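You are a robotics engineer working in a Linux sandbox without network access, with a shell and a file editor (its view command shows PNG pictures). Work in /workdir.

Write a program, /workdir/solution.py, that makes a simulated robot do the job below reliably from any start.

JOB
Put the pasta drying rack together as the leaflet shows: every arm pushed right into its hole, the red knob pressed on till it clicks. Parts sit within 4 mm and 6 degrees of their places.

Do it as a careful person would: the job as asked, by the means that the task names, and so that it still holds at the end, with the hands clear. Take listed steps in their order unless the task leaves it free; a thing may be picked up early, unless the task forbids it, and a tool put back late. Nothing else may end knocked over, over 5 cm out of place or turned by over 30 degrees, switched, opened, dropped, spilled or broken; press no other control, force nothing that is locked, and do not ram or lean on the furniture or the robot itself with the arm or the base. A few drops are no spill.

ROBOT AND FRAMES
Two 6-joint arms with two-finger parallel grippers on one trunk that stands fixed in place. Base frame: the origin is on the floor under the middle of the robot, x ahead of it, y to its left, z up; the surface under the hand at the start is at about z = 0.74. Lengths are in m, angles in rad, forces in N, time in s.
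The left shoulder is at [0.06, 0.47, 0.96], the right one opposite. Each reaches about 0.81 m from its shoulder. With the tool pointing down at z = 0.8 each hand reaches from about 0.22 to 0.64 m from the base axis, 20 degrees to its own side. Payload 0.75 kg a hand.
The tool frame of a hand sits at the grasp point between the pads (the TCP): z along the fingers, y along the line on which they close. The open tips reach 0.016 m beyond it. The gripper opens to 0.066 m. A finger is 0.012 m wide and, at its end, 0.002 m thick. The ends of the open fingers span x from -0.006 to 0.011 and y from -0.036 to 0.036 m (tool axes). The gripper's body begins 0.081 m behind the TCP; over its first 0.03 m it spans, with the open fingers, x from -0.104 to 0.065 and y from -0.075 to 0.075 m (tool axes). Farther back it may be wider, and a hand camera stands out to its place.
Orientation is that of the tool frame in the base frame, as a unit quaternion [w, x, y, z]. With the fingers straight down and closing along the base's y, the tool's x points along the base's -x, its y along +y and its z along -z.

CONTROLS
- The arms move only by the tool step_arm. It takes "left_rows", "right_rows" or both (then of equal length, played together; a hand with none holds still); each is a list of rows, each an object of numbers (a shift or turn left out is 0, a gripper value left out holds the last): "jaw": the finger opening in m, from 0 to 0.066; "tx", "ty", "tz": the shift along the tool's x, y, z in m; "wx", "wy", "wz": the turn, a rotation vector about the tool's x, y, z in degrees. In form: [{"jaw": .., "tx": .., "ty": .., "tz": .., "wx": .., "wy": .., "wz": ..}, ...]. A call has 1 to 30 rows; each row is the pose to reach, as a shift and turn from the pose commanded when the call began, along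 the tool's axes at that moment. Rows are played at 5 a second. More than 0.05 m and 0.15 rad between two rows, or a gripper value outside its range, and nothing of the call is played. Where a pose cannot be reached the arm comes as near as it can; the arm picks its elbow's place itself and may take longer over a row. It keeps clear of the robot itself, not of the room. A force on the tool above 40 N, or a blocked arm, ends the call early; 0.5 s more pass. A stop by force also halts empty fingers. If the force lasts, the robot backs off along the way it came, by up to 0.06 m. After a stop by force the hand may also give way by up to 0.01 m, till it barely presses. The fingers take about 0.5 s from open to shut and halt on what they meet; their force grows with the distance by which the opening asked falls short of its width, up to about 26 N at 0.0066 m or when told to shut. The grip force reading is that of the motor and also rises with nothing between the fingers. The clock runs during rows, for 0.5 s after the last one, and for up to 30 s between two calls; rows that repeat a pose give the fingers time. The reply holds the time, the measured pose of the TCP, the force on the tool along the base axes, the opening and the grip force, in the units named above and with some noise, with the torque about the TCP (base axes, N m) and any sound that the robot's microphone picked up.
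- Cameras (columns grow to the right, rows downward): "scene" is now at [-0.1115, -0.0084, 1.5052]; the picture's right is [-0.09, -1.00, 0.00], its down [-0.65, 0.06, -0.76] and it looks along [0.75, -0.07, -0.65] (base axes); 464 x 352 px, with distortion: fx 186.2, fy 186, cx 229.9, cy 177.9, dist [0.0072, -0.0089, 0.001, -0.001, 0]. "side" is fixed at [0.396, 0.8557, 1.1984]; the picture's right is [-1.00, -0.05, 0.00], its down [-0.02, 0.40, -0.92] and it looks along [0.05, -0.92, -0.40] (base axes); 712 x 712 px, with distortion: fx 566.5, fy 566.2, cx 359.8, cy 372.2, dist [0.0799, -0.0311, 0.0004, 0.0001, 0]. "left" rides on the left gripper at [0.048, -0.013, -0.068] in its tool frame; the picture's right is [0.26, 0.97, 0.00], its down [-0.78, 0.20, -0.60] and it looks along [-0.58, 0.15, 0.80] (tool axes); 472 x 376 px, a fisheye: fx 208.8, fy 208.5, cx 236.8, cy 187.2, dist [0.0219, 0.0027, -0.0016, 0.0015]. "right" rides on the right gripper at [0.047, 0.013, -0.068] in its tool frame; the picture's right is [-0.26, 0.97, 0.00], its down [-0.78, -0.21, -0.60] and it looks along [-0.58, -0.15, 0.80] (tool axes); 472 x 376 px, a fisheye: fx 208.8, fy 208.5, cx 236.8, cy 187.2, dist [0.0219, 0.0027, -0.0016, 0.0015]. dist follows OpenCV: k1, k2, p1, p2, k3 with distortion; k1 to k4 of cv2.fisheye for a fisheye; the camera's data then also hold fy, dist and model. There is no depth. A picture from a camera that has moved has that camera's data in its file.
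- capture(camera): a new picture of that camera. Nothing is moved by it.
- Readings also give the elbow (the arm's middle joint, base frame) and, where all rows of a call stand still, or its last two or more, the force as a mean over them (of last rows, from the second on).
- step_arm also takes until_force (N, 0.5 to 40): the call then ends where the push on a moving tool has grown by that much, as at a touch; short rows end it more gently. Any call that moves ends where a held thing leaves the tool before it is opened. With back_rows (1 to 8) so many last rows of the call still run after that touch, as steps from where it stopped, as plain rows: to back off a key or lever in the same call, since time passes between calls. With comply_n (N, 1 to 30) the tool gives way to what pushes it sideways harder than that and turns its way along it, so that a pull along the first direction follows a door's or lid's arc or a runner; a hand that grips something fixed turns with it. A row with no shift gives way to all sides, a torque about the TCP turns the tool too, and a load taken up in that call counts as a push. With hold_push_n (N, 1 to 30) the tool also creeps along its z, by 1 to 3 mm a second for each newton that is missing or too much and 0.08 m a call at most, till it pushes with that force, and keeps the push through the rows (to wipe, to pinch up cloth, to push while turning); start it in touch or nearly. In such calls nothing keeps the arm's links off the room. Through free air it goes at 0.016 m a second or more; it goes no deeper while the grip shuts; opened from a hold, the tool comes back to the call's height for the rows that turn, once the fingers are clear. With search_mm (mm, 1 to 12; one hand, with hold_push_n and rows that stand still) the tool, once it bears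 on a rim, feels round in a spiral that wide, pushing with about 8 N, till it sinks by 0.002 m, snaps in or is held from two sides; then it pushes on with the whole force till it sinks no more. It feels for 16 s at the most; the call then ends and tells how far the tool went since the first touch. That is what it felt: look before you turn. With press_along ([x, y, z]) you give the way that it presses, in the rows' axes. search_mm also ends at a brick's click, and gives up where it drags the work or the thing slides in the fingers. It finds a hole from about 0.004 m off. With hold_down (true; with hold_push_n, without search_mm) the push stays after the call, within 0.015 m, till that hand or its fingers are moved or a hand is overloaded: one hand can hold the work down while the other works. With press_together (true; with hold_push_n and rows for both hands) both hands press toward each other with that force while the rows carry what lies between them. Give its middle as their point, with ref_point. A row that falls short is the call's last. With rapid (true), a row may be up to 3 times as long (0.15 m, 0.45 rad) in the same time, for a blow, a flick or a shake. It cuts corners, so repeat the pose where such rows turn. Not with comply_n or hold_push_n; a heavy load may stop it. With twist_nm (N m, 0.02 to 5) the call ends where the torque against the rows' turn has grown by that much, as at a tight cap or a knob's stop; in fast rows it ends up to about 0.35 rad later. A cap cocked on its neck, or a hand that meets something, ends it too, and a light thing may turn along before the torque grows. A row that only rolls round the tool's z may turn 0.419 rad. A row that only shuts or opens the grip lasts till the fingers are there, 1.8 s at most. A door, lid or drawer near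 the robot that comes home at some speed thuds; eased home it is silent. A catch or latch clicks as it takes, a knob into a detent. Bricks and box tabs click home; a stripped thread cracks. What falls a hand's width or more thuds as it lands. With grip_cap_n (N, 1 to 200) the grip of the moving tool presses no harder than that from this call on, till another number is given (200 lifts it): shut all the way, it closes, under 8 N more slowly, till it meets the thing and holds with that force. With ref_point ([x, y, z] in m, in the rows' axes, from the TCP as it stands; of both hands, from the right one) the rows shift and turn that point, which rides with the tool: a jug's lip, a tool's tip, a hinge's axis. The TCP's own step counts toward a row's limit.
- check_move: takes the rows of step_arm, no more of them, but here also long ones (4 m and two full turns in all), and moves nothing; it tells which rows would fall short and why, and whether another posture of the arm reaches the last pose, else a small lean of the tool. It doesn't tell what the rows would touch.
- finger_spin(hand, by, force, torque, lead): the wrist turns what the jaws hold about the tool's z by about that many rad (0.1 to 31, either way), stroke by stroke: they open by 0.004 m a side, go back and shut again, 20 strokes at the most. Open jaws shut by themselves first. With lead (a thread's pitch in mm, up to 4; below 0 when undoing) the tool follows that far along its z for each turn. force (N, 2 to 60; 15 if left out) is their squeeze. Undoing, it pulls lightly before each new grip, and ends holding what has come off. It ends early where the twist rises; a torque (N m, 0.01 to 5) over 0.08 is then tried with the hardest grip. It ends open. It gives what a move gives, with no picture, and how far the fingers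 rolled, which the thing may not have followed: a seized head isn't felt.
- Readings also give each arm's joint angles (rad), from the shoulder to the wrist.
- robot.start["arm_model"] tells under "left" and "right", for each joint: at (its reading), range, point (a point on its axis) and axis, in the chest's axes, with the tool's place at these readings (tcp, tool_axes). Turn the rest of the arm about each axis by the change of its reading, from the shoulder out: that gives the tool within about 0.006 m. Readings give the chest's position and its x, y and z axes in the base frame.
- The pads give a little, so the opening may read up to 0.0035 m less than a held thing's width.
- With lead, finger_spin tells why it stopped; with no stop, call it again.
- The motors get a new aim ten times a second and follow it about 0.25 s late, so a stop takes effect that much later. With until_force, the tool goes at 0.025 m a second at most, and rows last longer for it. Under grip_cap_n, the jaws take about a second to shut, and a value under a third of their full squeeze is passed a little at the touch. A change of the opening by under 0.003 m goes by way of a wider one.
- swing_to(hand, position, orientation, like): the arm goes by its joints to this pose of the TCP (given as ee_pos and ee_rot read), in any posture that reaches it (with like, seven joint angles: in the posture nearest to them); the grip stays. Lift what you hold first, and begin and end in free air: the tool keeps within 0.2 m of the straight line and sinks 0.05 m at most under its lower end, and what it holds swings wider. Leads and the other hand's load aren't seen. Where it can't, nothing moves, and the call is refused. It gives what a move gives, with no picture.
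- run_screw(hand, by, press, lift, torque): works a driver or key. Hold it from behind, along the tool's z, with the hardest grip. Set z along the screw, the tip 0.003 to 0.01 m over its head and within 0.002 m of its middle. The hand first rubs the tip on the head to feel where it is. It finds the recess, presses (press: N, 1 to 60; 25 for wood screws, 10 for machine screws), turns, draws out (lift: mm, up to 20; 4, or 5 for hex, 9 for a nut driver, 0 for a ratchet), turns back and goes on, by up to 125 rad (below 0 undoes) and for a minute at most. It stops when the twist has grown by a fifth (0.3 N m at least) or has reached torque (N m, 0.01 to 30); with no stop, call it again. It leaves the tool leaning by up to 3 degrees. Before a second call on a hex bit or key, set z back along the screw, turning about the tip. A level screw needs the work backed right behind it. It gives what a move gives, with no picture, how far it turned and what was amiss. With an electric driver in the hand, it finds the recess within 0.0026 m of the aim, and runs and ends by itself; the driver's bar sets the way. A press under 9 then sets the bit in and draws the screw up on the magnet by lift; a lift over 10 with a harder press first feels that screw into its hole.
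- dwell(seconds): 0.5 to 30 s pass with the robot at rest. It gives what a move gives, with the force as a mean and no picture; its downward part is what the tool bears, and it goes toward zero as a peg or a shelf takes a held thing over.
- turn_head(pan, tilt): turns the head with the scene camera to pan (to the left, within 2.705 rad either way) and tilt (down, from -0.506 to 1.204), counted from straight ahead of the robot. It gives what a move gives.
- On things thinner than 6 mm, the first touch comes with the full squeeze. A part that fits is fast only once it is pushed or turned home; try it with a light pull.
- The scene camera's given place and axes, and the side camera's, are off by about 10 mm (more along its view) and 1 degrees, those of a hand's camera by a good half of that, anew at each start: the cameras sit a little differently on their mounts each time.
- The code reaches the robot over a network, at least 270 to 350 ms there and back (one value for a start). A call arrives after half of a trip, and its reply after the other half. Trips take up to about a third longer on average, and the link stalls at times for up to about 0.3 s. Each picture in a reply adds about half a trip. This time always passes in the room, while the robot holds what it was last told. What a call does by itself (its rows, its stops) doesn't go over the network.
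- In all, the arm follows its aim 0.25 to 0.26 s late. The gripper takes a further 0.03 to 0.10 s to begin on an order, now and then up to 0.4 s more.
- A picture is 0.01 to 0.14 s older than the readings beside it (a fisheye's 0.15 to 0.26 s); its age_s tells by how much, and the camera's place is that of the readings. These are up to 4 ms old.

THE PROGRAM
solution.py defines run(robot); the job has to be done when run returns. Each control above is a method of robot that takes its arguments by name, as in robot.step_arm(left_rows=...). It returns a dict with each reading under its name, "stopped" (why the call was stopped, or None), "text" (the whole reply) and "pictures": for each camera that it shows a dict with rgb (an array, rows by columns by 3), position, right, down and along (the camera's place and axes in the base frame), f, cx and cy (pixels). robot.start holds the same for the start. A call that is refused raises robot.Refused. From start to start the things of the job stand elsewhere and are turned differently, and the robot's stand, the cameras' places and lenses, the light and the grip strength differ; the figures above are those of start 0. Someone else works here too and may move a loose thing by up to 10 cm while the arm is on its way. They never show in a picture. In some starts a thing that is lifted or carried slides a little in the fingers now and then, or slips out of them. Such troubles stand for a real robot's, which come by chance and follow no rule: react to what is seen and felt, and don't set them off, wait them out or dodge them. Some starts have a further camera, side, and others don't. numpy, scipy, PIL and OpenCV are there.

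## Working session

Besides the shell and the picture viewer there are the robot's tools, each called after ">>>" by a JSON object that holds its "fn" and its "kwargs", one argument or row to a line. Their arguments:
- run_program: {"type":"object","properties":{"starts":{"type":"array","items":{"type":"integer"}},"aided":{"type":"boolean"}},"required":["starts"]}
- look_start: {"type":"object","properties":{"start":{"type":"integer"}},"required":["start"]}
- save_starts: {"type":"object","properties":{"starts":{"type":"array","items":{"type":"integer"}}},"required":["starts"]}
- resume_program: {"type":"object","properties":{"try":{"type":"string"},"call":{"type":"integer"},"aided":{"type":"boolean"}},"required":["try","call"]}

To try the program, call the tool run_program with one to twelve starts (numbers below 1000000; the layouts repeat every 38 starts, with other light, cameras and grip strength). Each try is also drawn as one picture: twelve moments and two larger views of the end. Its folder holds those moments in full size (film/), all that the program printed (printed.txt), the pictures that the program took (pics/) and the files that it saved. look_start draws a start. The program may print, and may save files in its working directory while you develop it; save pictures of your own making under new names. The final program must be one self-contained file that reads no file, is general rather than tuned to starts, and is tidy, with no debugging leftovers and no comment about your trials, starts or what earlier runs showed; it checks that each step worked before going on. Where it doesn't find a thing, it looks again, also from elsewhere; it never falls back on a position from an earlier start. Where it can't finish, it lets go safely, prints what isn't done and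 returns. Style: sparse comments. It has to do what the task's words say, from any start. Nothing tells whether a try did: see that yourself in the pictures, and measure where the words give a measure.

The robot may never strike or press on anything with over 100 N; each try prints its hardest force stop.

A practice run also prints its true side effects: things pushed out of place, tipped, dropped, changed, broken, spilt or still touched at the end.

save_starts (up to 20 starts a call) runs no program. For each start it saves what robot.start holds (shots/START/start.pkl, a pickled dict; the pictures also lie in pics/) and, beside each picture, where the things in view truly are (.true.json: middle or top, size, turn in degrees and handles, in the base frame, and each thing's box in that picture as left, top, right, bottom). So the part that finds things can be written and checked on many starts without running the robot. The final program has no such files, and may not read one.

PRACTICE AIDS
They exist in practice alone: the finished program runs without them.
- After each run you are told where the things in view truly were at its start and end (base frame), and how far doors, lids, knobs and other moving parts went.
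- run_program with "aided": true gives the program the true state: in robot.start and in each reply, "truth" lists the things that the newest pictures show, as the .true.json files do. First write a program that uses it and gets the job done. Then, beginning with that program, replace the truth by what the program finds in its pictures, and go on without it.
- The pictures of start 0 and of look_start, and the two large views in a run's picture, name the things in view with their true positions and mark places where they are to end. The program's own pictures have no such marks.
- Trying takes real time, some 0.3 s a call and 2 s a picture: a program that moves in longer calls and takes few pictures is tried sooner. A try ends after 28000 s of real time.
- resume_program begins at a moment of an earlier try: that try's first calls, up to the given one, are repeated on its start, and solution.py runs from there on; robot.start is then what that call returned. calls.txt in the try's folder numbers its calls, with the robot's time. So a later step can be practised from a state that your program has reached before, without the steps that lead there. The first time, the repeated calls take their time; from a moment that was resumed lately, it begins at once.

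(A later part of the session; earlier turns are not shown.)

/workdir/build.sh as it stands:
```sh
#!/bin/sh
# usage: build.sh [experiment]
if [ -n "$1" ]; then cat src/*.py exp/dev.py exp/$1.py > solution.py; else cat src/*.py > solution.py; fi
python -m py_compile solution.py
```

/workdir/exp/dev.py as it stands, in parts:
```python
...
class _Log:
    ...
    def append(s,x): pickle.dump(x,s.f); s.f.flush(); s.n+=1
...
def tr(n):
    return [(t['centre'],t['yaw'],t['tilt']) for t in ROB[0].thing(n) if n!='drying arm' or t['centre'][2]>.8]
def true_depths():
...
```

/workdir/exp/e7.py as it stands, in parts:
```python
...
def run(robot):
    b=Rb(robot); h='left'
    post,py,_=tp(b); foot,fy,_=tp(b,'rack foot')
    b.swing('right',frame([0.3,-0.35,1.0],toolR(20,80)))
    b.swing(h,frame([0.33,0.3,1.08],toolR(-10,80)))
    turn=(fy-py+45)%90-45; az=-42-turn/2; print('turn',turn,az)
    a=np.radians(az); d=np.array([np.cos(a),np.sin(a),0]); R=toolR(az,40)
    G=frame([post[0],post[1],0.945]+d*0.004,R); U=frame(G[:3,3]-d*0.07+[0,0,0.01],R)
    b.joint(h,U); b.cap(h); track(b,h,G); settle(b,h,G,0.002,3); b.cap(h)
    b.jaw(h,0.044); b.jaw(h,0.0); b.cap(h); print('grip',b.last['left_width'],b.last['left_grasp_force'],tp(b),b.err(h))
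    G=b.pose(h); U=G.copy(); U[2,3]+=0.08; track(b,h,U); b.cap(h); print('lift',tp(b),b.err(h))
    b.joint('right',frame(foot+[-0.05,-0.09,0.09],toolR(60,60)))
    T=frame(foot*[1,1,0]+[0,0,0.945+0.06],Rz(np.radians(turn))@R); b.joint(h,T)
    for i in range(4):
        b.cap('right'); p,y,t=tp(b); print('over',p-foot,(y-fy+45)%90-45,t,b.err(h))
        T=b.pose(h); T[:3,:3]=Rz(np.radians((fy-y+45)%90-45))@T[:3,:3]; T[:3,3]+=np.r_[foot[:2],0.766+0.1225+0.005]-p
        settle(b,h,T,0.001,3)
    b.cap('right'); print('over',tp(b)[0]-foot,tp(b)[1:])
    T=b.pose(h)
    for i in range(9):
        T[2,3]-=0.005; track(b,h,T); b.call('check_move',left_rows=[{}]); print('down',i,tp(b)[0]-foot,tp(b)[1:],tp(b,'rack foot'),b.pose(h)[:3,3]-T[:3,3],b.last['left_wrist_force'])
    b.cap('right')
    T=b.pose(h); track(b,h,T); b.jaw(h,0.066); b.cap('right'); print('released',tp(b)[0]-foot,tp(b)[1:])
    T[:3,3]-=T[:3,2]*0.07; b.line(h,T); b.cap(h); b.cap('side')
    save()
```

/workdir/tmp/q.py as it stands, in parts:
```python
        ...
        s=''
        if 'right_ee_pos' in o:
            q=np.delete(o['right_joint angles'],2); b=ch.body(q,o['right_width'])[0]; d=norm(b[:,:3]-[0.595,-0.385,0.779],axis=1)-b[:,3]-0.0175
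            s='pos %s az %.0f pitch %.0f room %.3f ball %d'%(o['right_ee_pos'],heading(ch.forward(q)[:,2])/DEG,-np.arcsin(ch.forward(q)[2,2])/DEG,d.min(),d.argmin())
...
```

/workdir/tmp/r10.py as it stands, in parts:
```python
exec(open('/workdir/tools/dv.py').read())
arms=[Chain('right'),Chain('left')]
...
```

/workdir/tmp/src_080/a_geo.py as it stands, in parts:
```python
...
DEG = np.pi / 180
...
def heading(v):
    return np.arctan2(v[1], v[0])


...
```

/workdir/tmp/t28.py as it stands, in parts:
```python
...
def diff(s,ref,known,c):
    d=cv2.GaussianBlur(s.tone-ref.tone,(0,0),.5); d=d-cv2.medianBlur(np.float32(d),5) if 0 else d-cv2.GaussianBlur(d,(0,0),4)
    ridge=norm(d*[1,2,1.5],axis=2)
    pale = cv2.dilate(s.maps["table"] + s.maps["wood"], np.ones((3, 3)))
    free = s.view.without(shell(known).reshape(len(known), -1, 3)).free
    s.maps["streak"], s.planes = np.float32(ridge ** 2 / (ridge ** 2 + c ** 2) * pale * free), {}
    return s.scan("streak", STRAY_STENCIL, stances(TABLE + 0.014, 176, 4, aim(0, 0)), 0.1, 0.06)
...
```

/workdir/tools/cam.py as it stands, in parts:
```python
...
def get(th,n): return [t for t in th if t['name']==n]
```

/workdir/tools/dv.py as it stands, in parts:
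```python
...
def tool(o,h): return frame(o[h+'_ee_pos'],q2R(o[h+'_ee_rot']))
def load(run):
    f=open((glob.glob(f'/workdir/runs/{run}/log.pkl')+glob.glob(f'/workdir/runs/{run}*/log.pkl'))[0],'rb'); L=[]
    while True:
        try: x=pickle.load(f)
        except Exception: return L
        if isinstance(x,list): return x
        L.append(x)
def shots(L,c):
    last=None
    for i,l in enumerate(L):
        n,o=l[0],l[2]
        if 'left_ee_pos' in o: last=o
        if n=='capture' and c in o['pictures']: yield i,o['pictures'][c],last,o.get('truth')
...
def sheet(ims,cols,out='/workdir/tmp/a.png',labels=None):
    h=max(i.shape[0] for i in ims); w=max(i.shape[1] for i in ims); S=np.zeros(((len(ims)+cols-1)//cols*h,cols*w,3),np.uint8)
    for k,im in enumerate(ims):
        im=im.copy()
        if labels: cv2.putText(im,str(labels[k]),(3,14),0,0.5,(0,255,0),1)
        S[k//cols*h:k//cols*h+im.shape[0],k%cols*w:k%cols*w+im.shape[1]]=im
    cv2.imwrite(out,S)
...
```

View /workdir/tmp/a.png

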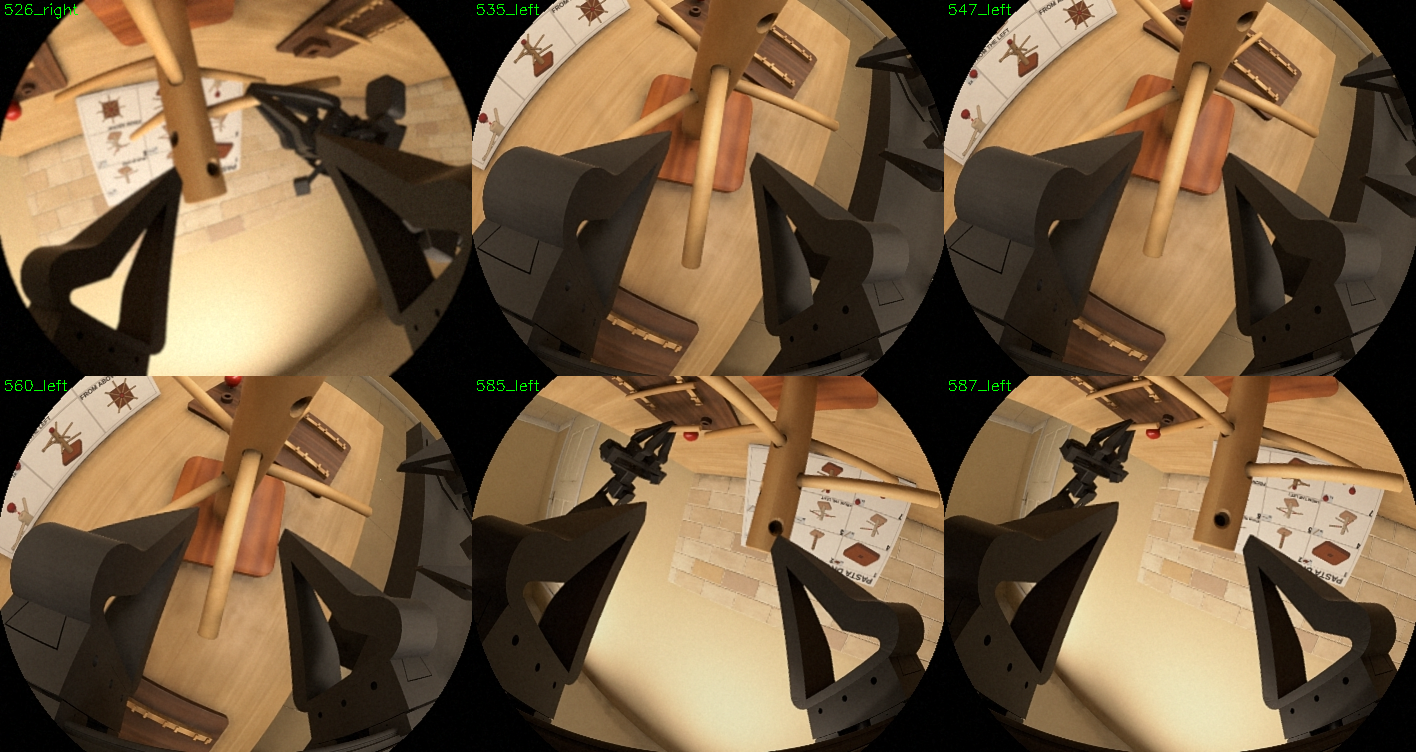

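```bash
cd /workdir && cat > exp/probe.py <<'E'
def main(r):
    r.capture(camera='scene'); print('DEPTHS',true_depths(),tr('rack post'))
E
./build.sh probe
```

```text
(no output)
```

>>> {"fn": "resume_program", "kwargs": {
  "try": "082_start1170",
  "call": 518,
  "aided": true
}}

```text
start 1170: the program ran to its end; ended at 801 s after 1 calls; force stops 0; side effects: none; picture: runs/083_start1170/film.png
truly, at the start (base frame, m): rack foot middle [0.433, 0.023, 0.753], turned -39.0 degrees; rack post middle [0.514, 0.197, 0.862], turned 94.0 degrees; drying arm middle [0.349, 0.33, 0.77], turned -90.0 degrees; drying arm middle [0.375, -0.248, 0.77], turned -97.0 degrees; drying arm middle [0.397, 0.33, 0.77], turned -90.0 degrees; drying arm middle [0.423, -0.253, 0.77], turned -97.0 degrees; drying arm middle [0.445, 0.33, 0.77], turned -90.0 degrees; drying arm middle [0.471, -0.259, 0.77], turned -97.0 degrees; drying arm middle [0.493, 0.33, 0.77], turned -90.0 degrees; drying arm middle [0.518, -0.264, 0.77], turned -97.0 degrees; top knob middle [0.623, -0.289, 0.773], turned 30.0 degrees; drying board middle [0.475, 0.33, 0.756], turned -90.0 degrees; drying board middle [0.499, -0.262, 0.754], turned -97.0 degrees
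truly, at the end (base frame, m): rack foot middle [0.477, -0.027, 0.753], turned 108.0 degrees; rack post middle [0.477, -0.027, 0.867], turned -72.0 degrees; drying arm middle [0.496, -0.091, 0.848], turned -74.0 degrees; drying arm middle [0.505, 0.032, 0.865], turned -115.0 degrees; drying arm middle [0.458, 0.036, 0.914], turned 107.0 degrees; drying arm middle [0.536, -0.056, 0.898], turned 154.0 degrees; drying arm middle [0.413, -0.047, 0.881], turned -162.0 degrees; drying arm middle [0.471, -0.259, 0.77], turned -97.0 degrees; drying arm middle [0.49, 0.331, 0.77], turned -90.0 degrees; drying arm middle [0.519, -0.264, 0.77], turned -97.0 degrees; top knob middle [0.623, -0.289, 0.773], turned 30.0 degrees; drying board middle [0.472, 0.331, 0.756], turned -90.0 degrees
DEPTHS {0: 28.2, 1: 29.7, 2: 27.9, 3: 29.3, 4: 29.2} [([0.477, -0.027, 0.867], -72.0, 0)]
```

>>> {"fn": "resume_program", "kwargs": {
  "try": "082_start1169",
  "call": 512,
  "aided": true
}}

```text
start 1169: the program ran to its end; ended at 806 s after 1 calls; force stops 0; side effects: none; picture: runs/084_start1169/film.png
truly, at the start (base frame, m): rack foot middle [0.399, -0.036, 0.753], turned 67.0 degrees; rack post middle [0.273, 0.133, 0.862], turned -137.0 degrees; drying arm middle [0.308, 0.274, 0.77], turned -89.0 degrees; drying arm middle [0.301, -0.32, 0.77], turned -90.0 degrees; drying arm middle [0.356, 0.275, 0.77], turned -89.0 degrees; drying arm middle [0.349, -0.32, 0.77], turned -90.0 degrees; drying arm middle [0.404, 0.276, 0.77], turned -89.0 degrees; drying arm middle [0.397, -0.32, 0.77], turned -90.0 degrees; drying arm middle [0.452, 0.277, 0.77], turned -89.0 degrees; drying arm middle [0.445, -0.32, 0.77], turned -90.0 degrees; top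 knob middle [0.554, -0.26, 0.773], turned -56.0 degrees; drying board middle [0.434, 0.277, 0.756], turned -89.0 degrees; drying board middle [0.425, -0.32, 0.754], turned -90.0 degrees
truly, at the end (base frame, m): rack foot middle [0.46, 0.003, 0.753], turned -33.0 degrees; rack post middle [0.46, 0.003, 0.867], turned 147.0 degrees; drying arm middle [0.472, -0.062, 0.865], turned -79.0 degrees; drying arm middle [0.404, 0.039, 0.848], turned -33.0 degrees; drying arm middle [0.447, 0.068, 0.931], turned 101.0 degrees; drying arm middle [0.495, 0.06, 0.881], turned -122.0 degrees; drying arm middle [0.403, 0.276, 0.77], turned -89.0 degrees; drying arm middle [0.514, -0.035, 0.914], turned 145.0 degrees; drying arm middle [0.394, -0.008, 0.898], turned -170.0 degrees; drying arm middle [0.446, -0.32, 0.77], turned -90.0 degrees; top knob middle [0.555, -0.26, 0.773], turned -56.0 degrees; drying board middle [0.426, -0.32, 0.754], turned -90.0 degrees; drying board middle [0.433, 0.277, 0.756], turned -89.0 degrees
DEPTHS {0: 28.4, 1: 28.9, 2: 28.1, 3: 28.1, 4: 29.0, 5: 28.7} [([0.46, 0.003, 0.867], 147.0, 0)]
```

>>> {"fn": "resume_program", "kwargs": {
  "try": "082_start1166",
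  "call": 443,
  "aided": true
}}

```text
start 1166: the program ran to its end; ended at 694 s after 1 calls; force stops 0; side effects: none; picture: runs/085_start1166/film.png
truly, at the start (base frame, m): rack foot middle [0.479, 0.072, 0.753], turned -61.0 degrees; rack post middle [0.306, 0.171, 0.862], turned 121.0 degrees; drying arm middle [0.338, 0.326, 0.77], turned -93.0 degrees; drying arm middle [0.325, -0.238, 0.77], turned -92.0 degrees; drying arm middle [0.386, 0.323, 0.77], turned -93.0 degrees; drying arm middle [0.373, -0.24, 0.77], turned -92.0 degrees; drying arm middle [0.434, 0.321, 0.77], turned -93.0 degrees; drying arm middle [0.421, -0.242, 0.77], turned -92.0 degrees; drying arm middle [0.482, 0.319, 0.77], turned -93.0 degrees; drying arm middle [0.469, -0.244, 0.77], turned -92.0 degrees; top knob middle [0.621, -0.19, 0.761], turned 121.0 degrees; drying board middle [0.449, -0.243, 0.754], turned -92.0 degrees; drying board middle [0.464, 0.32, 0.756], turned -93.0 degrees
truly, at the end (base frame, m): rack foot middle [0.461, -0.004, 0.753], turned 38.0 degrees; rack post middle [0.461, -0.004, 0.867], turned -142.0 degrees; drying arm middle [0.408, -0.044, 0.848], turned -143.0 degrees; drying arm middle [0.527, -0.01, 0.865], turned 175.0 degrees; drying arm middle [0.385, 0.324, 0.77], turned -93.0 degrees; drying arm middle [0.374, -0.24, 0.77], turned -92.0 degrees; drying arm middle [0.42, 0.048, 0.881], turned 128.0 degrees; drying arm middle [0.455, -0.07, 0.898], turned 85.0 degrees; drying arm middle [0.481, 0.319, 0.77], turned -93.0 degrees; drying arm middle [0.47, -0.244, 0.77], turned -92.0 degrees; top knob middle [0.621, -0.19, 0.761], turned 121.0 degrees; drying board middle [0.463, 0.32, 0.756], turned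 -93.0 degrees; drying board middle [0.45, -0.243, 0.754], turned -92.0 degrees
DEPTHS {0: 28.6, 1: 28.7, 2: 28.8, 3: 28.7} [([0.461, -0.004, 0.867], -142.0, 0)]
```

```bash
cd /workdir; cat > tmp/r11.py <<'E'
exec(open('/workdir/tools/dv.py').read())
L=load('081_start1159')
for i in range(619,682):
    n,k,o=L[i]
    if n=='capture' and 'truth' in o:
        T=o['truth']; p=[t for t in T if t['name']=='rack post']; a=[t for t in T if t['name']=='drying arm' and abs(t['centre'][2]-.949)<.009]
        print(i,list(o['pictures']),p and (p[0]['centre'],p[0]['yaw'],p[0]['tilt']),a and (a[0]['centre'],a[0]['yaw'],a[0]['tilt']), p and a and round(95-1000*norm(np.subtract(a[0]['centre'],p[0]['centre'])[:2]),1))
    elif 'left_ee_pos' in o: print('    ',i,n,[x for x in k if 'rows' in x] or k.get('hand'),o['t'],o['left_ee_pos'],o['right_ee_pos'],o['left_width'],o['right_width'],o.get('heard'))
E
python3 tmp/r11.py | head -50 | cut -c1-170
```

```text
619 ['right'] ([0.468, -0.008, 0.867], 155.0, 0) ([0.44, -0.068, 0.947], -115.0, 12) 28.8
     620 swing_to left 1001.4 [0.4297, 0.1467, 1.0661] [0.4376, -0.0831, 0.9914] 0.066 0.0422 None
     621 swing_to left 1002.8 [0.4398, 0.2832, 1.0993] [0.4375, -0.0834, 0.9918] 0.066 0.0422 None
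     622 swing_to left 1004.6 [0.334, 0.4276, 1.1339] [0.4374, -0.0836, 0.992] 0.066 0.0422 None
     623 swing_to right 1005.8 [0.3337, 0.4275, 1.1335] [0.4247, -0.1136, 1.0418] 0.066 0.0422 None
     624 swing_to right 1007.7 [0.3334, 0.4275, 1.1333] [0.4085, -0.2916, 1.1065] 0.066 0.0422 None
     625 swing_to right 1009.6 [0.3332, 0.4275, 1.1331] [0.3298, -0.4422, 1.127] 0.066 0.0422 None
626 ['scene'] ([0.468, -0.008, 0.867], 155.0, 0) ([0.44, -0.068, 0.947], -115.0, 12) 28.8
     627 swing_to right 1013.6 [0.3331, 0.4274, 1.1329] [0.4529, -0.2656, 1.1359] 0.066 0.0422 None
     628 swing_to right 1015.4 [0.333, 0.4275, 1.1328] [0.4327, -0.0051, 1.0442] 0.066 0.0422 None
     629 step_arm ['right_rows'] 1017.6 [0.3329, 0.4275, 1.1326] [0.4336, -0.0057, 1.0445] 0.066 0.066 None
630 ['right'] ([0.468, -0.008, 0.867], 155.0, 0) ([0.44, -0.068, 0.947], -115.0, 12) 28.8
     631 step_arm ['right_rows'] 1022.0 [0.3327, 0.4276, 1.1325] [0.4479, -0.0145, 1.0042] 0.066 0.066 None
632 ['right'] ([0.468, -0.008, 0.867], 155.0, 0) ([0.44, -0.068, 0.947], -115.0, 12) 28.8
     633 step_arm ['right_rows'] 1024.8 [0.3326, 0.4276, 1.1324] [0.4587, -0.0119, 0.9899] 0.066 0.066 None
634 ['right'] ([0.468, -0.008, 0.867], 155.0, 0) ([0.44, -0.068, 0.947], -115.0, 12) 28.8
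     635 step_arm ['right_rows'] 1027.3 [0.3324, 0.4281, 1.1322] [0.4665, -0.0111, 0.978] 0.066 0.066 None
     636 step_arm ['right_rows'] 1028.7 [0.3324, 0.4281, 1.1322] [0.4668, -0.0107, 0.9782] 0.066 0.047 None
     637 step_arm ['right_rows'] 1030.6 [0.3324, 0.4281, 1.1322] [0.4672, -0.0099, 0.9784] 0.066 0.039 None
     638 step_arm ['right_rows'] 1037.5 [0.3322, 0.4282, 1.1322] [0.4674, -0.0102, 0.9801] 0.066 0.039 None
     639 step_arm ['right_rows'] 1043.1 [0.3321, 0.4282, 1.1322] [0.4663, -0.0037, 0.9797] 0.066 0.039 None
     640 step_arm ['right_rows'] 1044.2 [0.3321, 0.4282, 1.1322] [0.4651, -0.0037, 0.9795] 0.066 0.039 None
     641 step_arm ['right_rows'] 1045.6 [0.3321, 0.4282, 1.1323] [0.4652, -0.0036, 0.9796] 0.066 0.047 None
     642 step_arm ['right_rows'] 1047.1 [0.3321, 0.4283, 1.1323] [0.4653, -0.0035, 0.98] 0.066 0.066 None
     643 step_arm ['right_rows'] 1048.9 [0.332, 0.4283, 1.1323] [0.467, -0.0359, 1.0189] 0.066 0.066 None
644 ['right'] ([0.465, -0.007, 0.867], -118.0, 0) ([0.525, -0.04, 0.947], -28.0, 11) 26.5
     645 swing_to right 1053.6 [0.332, 0.4283, 1.1323] [0.4446, -0.2538, 1.1167] 0.066 0.066 None
     646 swing_to right 1055.2 [0.332, 0.4283, 1.1323] [0.3298, -0.4413, 1.1287] 0.066 0.066 None
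     647 swing_to left 1057.2 [0.4189, 0.3395, 1.0387] [0.3295, -0.4416, 1.1283] 0.066 0.066 None
     648 swing_to left 1059.0 [0.4269, 0.2322, 0.883] [0.3293, -0.4417, 1.1281] 0.066 0.066 None
     649 step_arm ['left_rows'] 1060.6 [0.4279, 0.2314, 0.8827] [0.3292, -0.4417, 1.1279] 0.042 0.066 None
650 ['left'] ([0.465, -0.007, 0.867], -118.0, 0) ([0.525, -0.04, 0.947], -28.0, 11) 26.5
     651 swing_to left 1063.3 [0.4279, 0.2851, 0.7885] [0.329, -0.442, 1.1276] 0.042 0.066 None
652 ['left'] ([0.465, -0.007, 0.867], -118.0, 0) ([0.525, -0.04, 0.947], -28.0, 11) 26.5
     653 step_arm ['left_rows'] 1066.0 [0.4272, 0.3011, 0.7717] [0.3288, -0.4421, 1.1274] 0.042 0.066 None
654 ['left'] ([0.465, -0.007, 0.867], -118.0, 0) ([0.525, -0.04, 0.947], -28.0, 11) 26.5
     655 step_arm ['left_rows'] 1067.8 [0.428, 0.3127, 0.7627] [0.3287, -0.4421, 1.1273] 0.042 0.066 None
     656 step_arm ['left_rows'] 1069.2 [0.4279, 0.313, 0.7624] [0.3286, -0.4421, 1.1272] 0.019 0.066 None
     657 step_arm ['left_rows'] 1071.6 [0.4278, 0.3131, 0.7623] [0.3285, -0.4422, 1.1271] 0.0114 0.066 None
     658 step_arm ['left_rows'] 1072.8 [0.4278, 0.3132, 0.7622] [0.3285, -0.4422, 1.1271] 0.0106 0.066 None
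     659 step_arm ['left_rows'] 1075.4 [0.4272, 0.3149, 0.8124] [0.3285, -0.4424, 1.1271] 0.0108 0.066 None
660 ['left'] ([0.465, -0.007, 0.867], -118.0, 0) ([0.525, -0.04, 0.947], -28.0, 11) 26.5
     661 swing_to right 1078.8 [0.4276, 0.3147, 0.8132] [0.4351, -0.2954, 1.0998] 0.0106 0.066 None
     662 swing_to right 1080.2 [0.4277, 0.3146, 0.8136] [0.4302, -0.1611, 1.0718] 0.0106 0.066 None
     663 swing_to right 1081.6 [0.4278, 0.3142, 0.8138] [0.3589, -0.016, 1.0235] 0.0106 0.066 None
664 ['right'] ([0.465, -0.007, 0.867], -118.0, 0) ([0.525, -0.04, 0.947], -28.0, 11) 26.5
     665 swing_to left 1084.9 [0.4291, 0.3139, 0.8728] [0.3598, -0.015, 1.0244] 0.0106 0.066 None
     666 swing_to left 1086.7 [0.4517, 0.2378, 0.9511] [0.3598, -0.0148, 1.0244] 0.0106 0.066 None
     667 swing_to left 1089.9 [0.4309, 0.1046, 0.9792] [0.36, -0.0146, 1.0244] 0.0106 0.066 None
668 ['left'] ([0.465, -0.007, 0.867], -118.0, 0) ([0.424, 0.111, 0.955], 110.0, 20) -29.9
```

```bash
cd /workdir; grep -n -E "def |^class " src/b_vis.py | cut -c1-150; grep -n -A22 "^def rack_shape" src/c_shapes.py; grep -n -E "^[A-Z_, ]+ = " src/c_shapes.py | cut -c1-170; cat > tmp/r12.py <<'E'
exec(open('/workdir/tools/dv.py').read())
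L=load('081_start1159')
sheet([L[i][2]['pictures']['right']['rgb'][...,::-1] for i in (630,634,644)],3,labels=(630,634,644))
for i in range(634,644):
    n,k,o=L[i]
    if n=='step_arm': 
        T=tool(o,'right'); print(i,len(k['right_rows']),T[:3,3],'head %.0f pitch %.0f'%(heading(T[:,2])/DEG,-np.arcsin(T[2,2])/DEG),o['right_wrist_force'],o['right_moment'],o['right_width'],o['right_grasp_force'])
E
python3 tmp/r12.py
```

```text
5:def line(a, b, n, bright=(0, 0, 0)):
11:def arc(r, z, middle, half, n, bright=0):
17:def flanks(eye, r, z0, z1, n, bright=0):
23:def moved(T, E):
27:def spread(shift, angle, pivot=(0, 0, 0)):
35:class Fit:
43:def best_fit(fits):
47:class View:
48:    def __init__(self, picture, pose=None):
63:    def lens(self, P):
79:    def project(self, P):
82:    def eye(self, T):
85:    def sample(self, uv, image=None):
92:    def without(self, bodies):
102:    def doubt(self, T, shift=0.0, yaw=0.0):
107:    def upright(self, T, height):
112:    def linearise(self, T, E):
122:    def probe(self, uv, normal, polarity, reach):
139:    def refine(self, shape, T, cov, reaches=(5, 3, 2, 2), prior=None):
154:    def edge_maps(self, slack):
171:    def rate(self, T, E, x, slack):
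184:    def search(self, shape, T, cov, count=12000):
205:    def whirl(self, shape, T, bias=0):
211:    def tumble(self, shape, T):
221:    def follow(self, shape, T, cov):
125:def rack_shape(eye, count):
126-    """The post in its foot, with the roots of the arms that are in."""
127-    E = [post_shape(eye, count, False)]
128-    for H in (H @ DROOP for H in HOLES[:count]):
129-        root = moved(H, flanks(apply(inv(H), eye), DOWEL_R, -0.04, -0.004, 6))
130-        ray = unit(eye[:2] - root[:, :2])
131-        ahead = -(root[:, :2] * ray).sum(1)
132-        E.append(root[(ahead < 0) | (norm(root[:, :2] + ray * ahead[:, None], axis=1) > POST_R + 0.001)])
133-    return np.vstack(E)
134-
135-
136-def lathe(eye, profile):
137-    """Outline of a turned body whose profile is given as rows of radius and height."""
138-    (r, z), (dr, dz) = profile[:-1].T, np.diff(profile, axis=0).T
139-    edge = np.arccos(np.clip((dz * r + dr * (eye[2] - z)) / (dz * norm(eye[:2]) + 1e-12), -1, 1))
140-    E = []
141-    for (k, t), s in itertools.product(enumerate(edge), (1, -1)):
142-        if 0 < t < np.pi:
143-            E.append(moved(turn(Z * (heading(eye) + s * t)), line(*np.insert(profile[k:k + 2], 1, 0, 1), 4)))
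144-        if k and abs(t - edge[k - 1]) > 0.25:
145-            E.append(arc(*profile[k], heading(eye) + s * (t + edge[k - 1]) / 2, abs(t - edge[k - 1]) / 2, 4))
146-    return np.vstack(E)
147-
5:TABLE, BOARD_HEIGHT = 0.74, 0.012
6:FOOT_HALF, FOOT_HEIGHT, SOCKET_HALF = 0.08, 0.026, 0.0126
7:BOARD_TOP, FOOT_TOP = TABLE + BOARD_HEIGHT, TABLE + FOOT_HEIGHT
8:POST_R, POST_LENGTH, TENON_HALF, TENON_LENGTH = 0.02, 0.245, 0.011, 0.02
9:HOLE_DEPTH = 0.029
10:DOWEL_R, DOWEL_HALF = 0.006, 0.075
11:PEG_R, PEG_LENGTH, PEG_END = 0.0049, 0.0118, -0.027
12:KNOB_PROFILE = np.c_[[0, 12.9, 13.6, 17.5, 17.4, 15.3, 4.2, 0], [-15.2, -15.2, -12, -4.1, 4.7, 8.7, 16, 16]] / 1000
13:KNOB_RESTS = [aim(way * DEG, (tilt - 90) * DEG) for tilt in (70, 105, 145) for way in range(0, 360, 20)]
15:RESTS = [frame([-0.126 + 0.048 * k, 0, 0.018], aim(np.pi / 2, 0)) for k in range(4)]
16:PAD = np.array([0.0037, 0, 0.002])
17:QUARTERS = [turn(Z * k * np.pi / 2) for k in range(4)]
18:SPIRAL = {i: frame(Z * 0.01662 * i, rot(Z * 135 * DEG * i)) for i in range(-3, 8)}
19:HOLES = [SPIRAL[i] @ frame([POST_R, 0, 0.1049], aim(np.pi, 0)) for i in range(8)]
20:DROOP = frame(X * 0.0004) @ turn(-Y * 0.03)
21:BORE = arc(0.006, 0.003, 0, np.pi, 16, 1)
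27:        P = out * (0.0084 - 0.8 * depth)[:, None] + np.outer(depth, Z)
32:RIM = countersink()
36:    E = []
46:    P = np.array([[-5.3, 0, 16], [5.3, 0, 16], [-5.3, 2, 16], [5.3, 2, 16], [-20, 2.5, -65], [22, 14, -37],
48:    P = np.array([a + (b - a) * t for a in P for b in P for t in (0, 0.25, 0.5)])
54:    E = []
70:FOOT_OUTLINE = outline(FOOT_HALF, FOOT_HALF, 0.0203)
71:SOCKET = np.vstack([moved(Q, line([SOCKET_HALF, -0.01, 0], [SOCKET_HALF, 0.01, 0], 6, X)) for Q in QUARTERS])
75:    E = slab(eye, FOOT_OUTLINE, FOOT_HEIGHT - 0.002)
81:    E = [flanks(eye, POST_R, TENON_LENGTH + 0.004, POST_LENGTH - 0.003, 30), arc(POST_R, TENON_LENGTH, near, 1.2, 12)]
93:    E = [plain_post_shape(eye)]
111:    E = [flanks(eye, DOWEL_R, span[0] + 0.003, span[1] - 0.003, min(int(norm(eye[:2]) / 0.002) + 1, 18), bright)]
127:    E = [post_shape(eye, count, False)]
140:    E = []
150:    E = [lathe(eye, KNOB_PROFILE)]
635 2 [ 0.4665 -0.0111  0.978 ] head 4 pitch 50 [-9.0, -13.0, -0.7] [-0.19, 0.27, -0.19] 0.066 0.1
636 2 [ 0.4668 -0.0107  0.9782] head 4 pitch 50 [-8.3, -14.6, -1.5] [0.07, 0.05, 0.0] 0.047 0.0
637 2 [ 0.4672 -0.0099  0.9784] head 4 pitch 50 [-9.3, -15.8, -0.4] [0.06, 0.07, 0.05] 0.039 33.0
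638 30 [ 0.4674 -0.0102  0.9801] head 58 pitch 51 [-12.0, -12.3, -3.7] [0.03, -0.36, -0.23] 0.039 32.6
639 24 [ 0.4663 -0.0037  0.9797] head 91 pitch 50 [14.1, 10.7, 2.4] [-0.11, 0.18, 0.22] 0.039 33.0
640 1 [ 0.4651 -0.0037  0.9795] head 90 pitch 50 [-9.8, -7.3, -5.6] [0.18, -0.02, -0.03] 0.039 33.1
641 2 [ 0.4652 -0.0036  0.9796] head 90 pitch 50 [-3.6, -3.4, -1.3] [-0.11, 0.11, 0.09] 0.047 0.1
642 2 [ 0.4653 -0.0035  0.98  ] head 90 pitch 50 [-4.2, -3.5, -2.5] [-0.13, 0.1, 0.07] 0.066 0.1
643 5 [ 0.467  -0.0359  1.0189] head 90 pitch 50 [15.6, 12.6, 0.6] [0.19, -0.25, -0.2] 0.066 0.0
```

View /workdir/tmp/a.png

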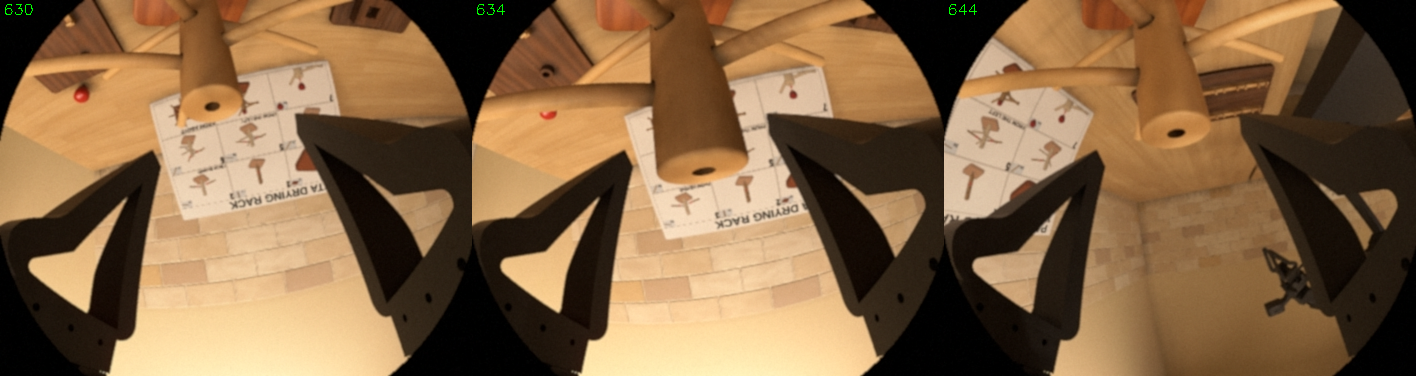

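```bash
cd /workdir && ls -d runs/*/ | sed 's/runs\///; s/_start.*//' | uniq -c | awk '$1>=6{printf "%s:%s ",$2,$1}'; echo; nproc; cat > tmp/mine.py <<'E'
import pickle,glob,os,sys,numpy as np
from multiprocessing import Pool
def one(d):
    out='/workdir/tmp/mined/'+os.path.basename(d)+'.pkl'
    if os.path.exists(out): return
    f=open(d+'/log.pkl','rb'); R=[]
    while True:
        try: x=pickle.load(f)
        except Exception: break
        if isinstance(x,list): break
        n,k,o=x; R.append((n,k,{a:(list(b) if a=='pictures' else b) for a,b in o.items() if a not in('text','arm_model')}))
    pickle.dump(R,open(out,'wb'))
if __name__=='__main__':
    os.makedirs('/workdir/tmp/mined',exist_ok=True)
    D=[os.path.dirname(p) for p in glob.glob('/workdir/runs/*/log.pkl') if int(p.split('/')[3][:3])>=49]
    print(len(D)); Pool(4).map(one,D,1)
E
time python3 tmp/mine.py
```

```text
033:12 034:8 037:8 038:10 039:10 040:12 042:12 046:12 047:12 048:6 049:12 050:6 051:6 052:8 053:6 054:6 055:12 057:12 058:12 059:12 063:10 064:6 065:6 066:12 071:12 072:10 074:8 075:12 076:12 077:12 080:12 081:12 082:12 
2
121
real	0m15.823s
user	0m5.411s
sys	0m12.939s
```

```bash
cd /workdir && cat > tmp/r13.py <<'E'
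import pickle,glob,os,numpy as np
tot=0; full=0
for f in sorted(glob.glob('/workdir/tmp/mined/*.pkl')):
    R=pickle.load(open(f,'rb')); name=os.path.basename(f)[:-4]
    S={i:[] for i in range(8)}
    for c,(n,k,o) in enumerate(R):
        if n!='capture' or 'truth' not in o: continue
        p=[t for t in o['truth'] if t['name']=='rack post']
        if not p or p[0]['tilt']>0 or abs(p[0]['centre'][2]-.867)>.0015: continue
        for t in o['truth']:
            if t['name']=='drying arm' and t['centre'][2]>.84:
                i=int(round((t['centre'][2]-.848)/.0166)); d=95-1000*np.linalg.norm(np.subtract(t['centre'],p[0]['centre'])[:2])
                if i<8 and d>20: S[i].append((c,d))
    full+=len(S[7])>0
    for i,s in S.items():
        if len(s)<6: continue
        tot+=1; c,d=np.array(s).T
        # keep distinct readings only
        keep=np.r_[True,np.abs(np.diff(d))>1e-6]; c1=c[keep]; d1=d[keep]; cb=np.r_[c[np.r_[keep[1:],True]]]
        best=(0,0)
        for k in range(1,len(d1)):
            drop=np.median(d1[max(0,k-4):k])-np.median(d1[k:k+4]); step=d1[k-1]-d1[k]
            if min(drop,step)>best[0]: best=(min(drop,step),k)
        if best[0]>1.25:
            k=best[1]; print(name,'arm',i,'drop %.1f between calls %d-%d'%(best[0],cb[k-1],c1[k]),d1[max(0,k-3):k].round(1),d1[k:k+4].round(1),'arms in',sum(len(S[j])>0 and S[j][0][0]<=c1[k] for j in S))
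print(tot,'arms',full,'full runs')
E
python3 tmp/r13.py
```

```text
071_start1021 arm 4 drop 1.3 between calls 446-458 [29.7] [28.4 27.6 28.4 28.8] arms in 5
071_start1021 arm 5 drop 1.3 between calls 580-591 [28.9] [27.6 28.8 27.6] arms in 7
076_start1118 arm 5 drop 1.6 between calls 612-622 [28.9] [27.3] arms in 7
081_start1159 arm 6 drop 1.6 between calls 634-644 [28.3 28.8] [26.5 26.9 27.4] arms in 7
081_start1160 arm 4 drop 2.0 between calls 430-440 [29.3] [27.  27.9 26.9 27.4] arms in 5
385 arms 48 full runs
```

```bash
cd /workdir && cat > tmp/r14.py <<'E'
import pickle,glob,os,numpy as np
from scipy.spatial.transform import Rotation
def depths(o):
    p=[t for t in o['truth'] if t['name']=='rack post']; D={}
    if not p or p[0]['tilt']>0: return None,None
    for t in o['truth']:
        if t['name']=='drying arm' and t['centre'][2]>.84:
            v=np.subtract(t['centre'],p[0]['centre'])[:2]; D[int(round((t['centre'][2]-.848)/.0166))]=(95-1000*np.linalg.norm(v),np.degrees(np.arctan2(v[1],v[0])))
    return D,p[0]
def ax(o,h):
    q=o[h+'_ee_rot']; return Rotation.from_quat([q[1],q[2],q[3],q[0]]).as_matrix()
rows=[]
for f in sorted(glob.glob('/workdir/tmp/mined/*.pkl')):
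    R=pickle.load(open(f,'rb')); name=os.path.basename(f)[:-4]
    caps=[c for c,(n,k,o) in enumerate(R) if n=='capture' and 'truth' in o]
    for a,b in zip(caps,caps[1:]):
        (D0,p0),(D1,p1)=depths(R[a][2]),depths(R[b][2])
        if not D0 or not D1 or abs((p1['yaw']-p0['yaw']+180)%360-180)<12: continue
        h=R[a][2]['pictures'][0]
        if h=='scene': continue
        g=[c for c in range(a,b) if R[c][0]=='step_arm' and R[c][2][h+'_grasp_force']>15]
        if not g: continue
        o=R[g[0]][2]; z=ax(o,h)[:,2]; head=np.degrees(np.arctan2(z[1],z[0])); pitch=-np.degrees(np.arcsin(z[2]))
        turn=(p1['yaw']-p0['yaw']+180)%360-180; n=max(D0)+1
        for i in set(D0)&set(D1):
            rows.append((name,a,i,n,D1[i][0]-D0[i][0],D1[i][0],(D0[i][1]-head+180)%360-180,pitch,turn,o[h+'_ee_pos'][2],R[g[-1]][2][h+'_ee_pos'][2],h))
pickle.dump(rows,open('/workdir/tmp/turns.pkl','wb'))
A=np.array([r[2:-1] for r in rows]); print(len(A),'arm-turns', len(set(r[:2] for r in rows)),'turns')
for r in sorted(rows,key=lambda r:r[4])[:14]: print(r[0],r[1],'arm',r[2],'of',r[3],'d %.1f -> %.1f rel %.0f pitch %.0f turn %.0f z %.3f %.3f'%r[4:11],r[11])
print('by arm'); 
for i in range(8):
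    B=A[A[:,0]==i]
    if len(B): print(i,len(B),'mean %.2f sd %.2f'%(B[:,2].mean(),B[:,2].std()))
print('by rel angle, arms>=4')
for lo in range(-180,180,30):
    B=A[(A[:,0]>=4)&(A[:,4]>=lo)&(A[:,4]<lo+30)]
    if len(B): print(lo,len(B),'mean %.2f sd %.2f'%(B[:,2].mean(),B[:,2].std()))
E
python3 tmp/r14.py; for x in "071_start1021 446 458" "071_start1021 580 591" "076_start1118 612 622" "081_start1160 430 440"; do set -- $x; echo "== $x"; awk -v a=$2 -v b=$3 '$1>=a-8 && $1<=b' runs/$1/dev.txt | cut -c1-130 | grep -E "TURN|turned|gauge|gripped|progress"; done
```

```text
836 arm-turns 245 turns
081_start1159 634 arm 6 of 7 d -2.3 -> 26.5 rel -119 pitch 50 turn 87 z 0.978 0.980 right
081_start1160 430 arm 4 of 5 d -2.2 -> 27.0 rel -119 pitch 48 turn 90 z 0.975 0.970 right
076_start1123 743 arm 2 of 7 d -1.8 -> 27.9 rel 61 pitch 55 turn 89 z 0.975 0.991 right
077_start1126 516 arm 5 of 6 d -1.7 -> 28.4 rel -120 pitch 50 turn 96 z 0.969 0.975 right
067_start1007 477 arm 3 of 5 d -1.6 -> 27.9 rel 104 pitch 50 turn 87 z 0.973 0.976 right
077_start1131 684 arm 6 of 7 d -1.6 -> 27.9 rel -122 pitch 46 turn 78 z 0.986 0.972 right
076_start1118 612 arm 5 of 7 d -1.6 -> 27.3 rel 103 pitch 50 turn 82 z 0.980 0.978 right
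079_start1136 249 arm 0 of 1 d -1.5 -> 27.5 rel -164 pitch 42 turn -63 z 0.969 0.980 left
077_start1131 414 arm 3 of 4 d -1.5 -> 28.0 rel 167 pitch 50 turn 24 z 0.974 0.970 left
081_start1152 180 arm 0 of 1 d -1.4 -> 27.8 rel 168 pitch 51 turn 28 z 0.971 0.969 left
076_start1123 743 arm 5 of 7 d -1.4 -> 28.1 rel 105 pitch 55 turn 89 z 0.975 0.991 right
071_start1024 220 arm 1 of 2 d -1.4 -> 28.1 rel 58 pitch 50 turn 25 z 0.972 0.974 right
081_start1151 608 arm 0 of 7 d -1.4 -> 27.9 rel -106 pitch 46 turn 87 z 0.990 0.977 left
076_start1118 413 arm 1 of 4 d -1.4 -> 28.1 rel -103 pitch 49 turn 20 z 0.976 0.974 left
by arm
0 245 mean -0.06 sd 0.57
1 195 mean -0.03 sd 0.58
2 148 mean -0.03 sd 0.55
3 103 mean -0.09 sd 0.64
4 73 mean -0.04 sd 0.61
5 47 mean -0.26 sd 0.72
6 25 mean -0.26 sd 0.72
by rel angle, arms>=4
-180 13 mean -0.14 sd 0.63
-150 26 mean -0.19 sd 0.72
-120 22 mean -0.48 sd 0.81
-60 12 mean 0.18 sd 0.32
-30 29 mean -0.04 sd 0.51
30 1 mean -0.28 sd 0.00
60 7 mean 0.19 sd 0.71
90 34 mean -0.18 sd 0.69
150 1 mean -0.29 sd 0.00
== 071_start1021 446 458
 438 TURN 90 60 [([0.478, -0.015, 0.867], 62.0, 0)]
 451   gripped right post 0.0391 [ 0.5 -0.  -0.3  0.   0.1 -0.1]
 458   turned [ 0.4823 -0.0095] 146 [([0.48, -0.006, 0.867], 147.0, 0)] [([0.48, -0.006, 0.753], -123.0, 0)]
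== 071_start1021 580 591
 572 TURN 95 145 [([0.48, -0.006, 0.867], 147.0, 0)]
 584   gripped right post 0.0391 [-1.1  0.  -0.2  0.2 -0.2 -0.3]
 591   turned [ 0.4786 -0.0139] -119 [([0.477, -0.011, 0.867], -118.0, 0)] [([0.477, -0.011, 0.753], -28.0, 0)]
== 076_start1118 612 622
 604 TURN 85 155 [([0.45, -0.006, 0.867], 156.0, 0)]
 615   gripped right post 0.0391 [ 0.5 -0.   0.7  0.1  0.1 -0.2]
 622   turned [ 0.4622 -0.0027] -122 [([0.46, -0.002, 0.867], -122.0, 0)] [([0.46, -0.002, 0.753], -32.0, 0)]
== 081_start1160 430 440
 422 TURN 94 56 [([0.472, -0.039, 0.867], 56.0, 0)]
 433   gripped right post 0.0394 [ 0.2  0.  -1.  -0.  -0.1  0.3]
 440   turned [ 0.4738 -0.0365] 146 [([0.466, -0.033, 0.867], 146.0, 0)] [([0.467, -0.033, 0.753], -124.0, 0)]
```

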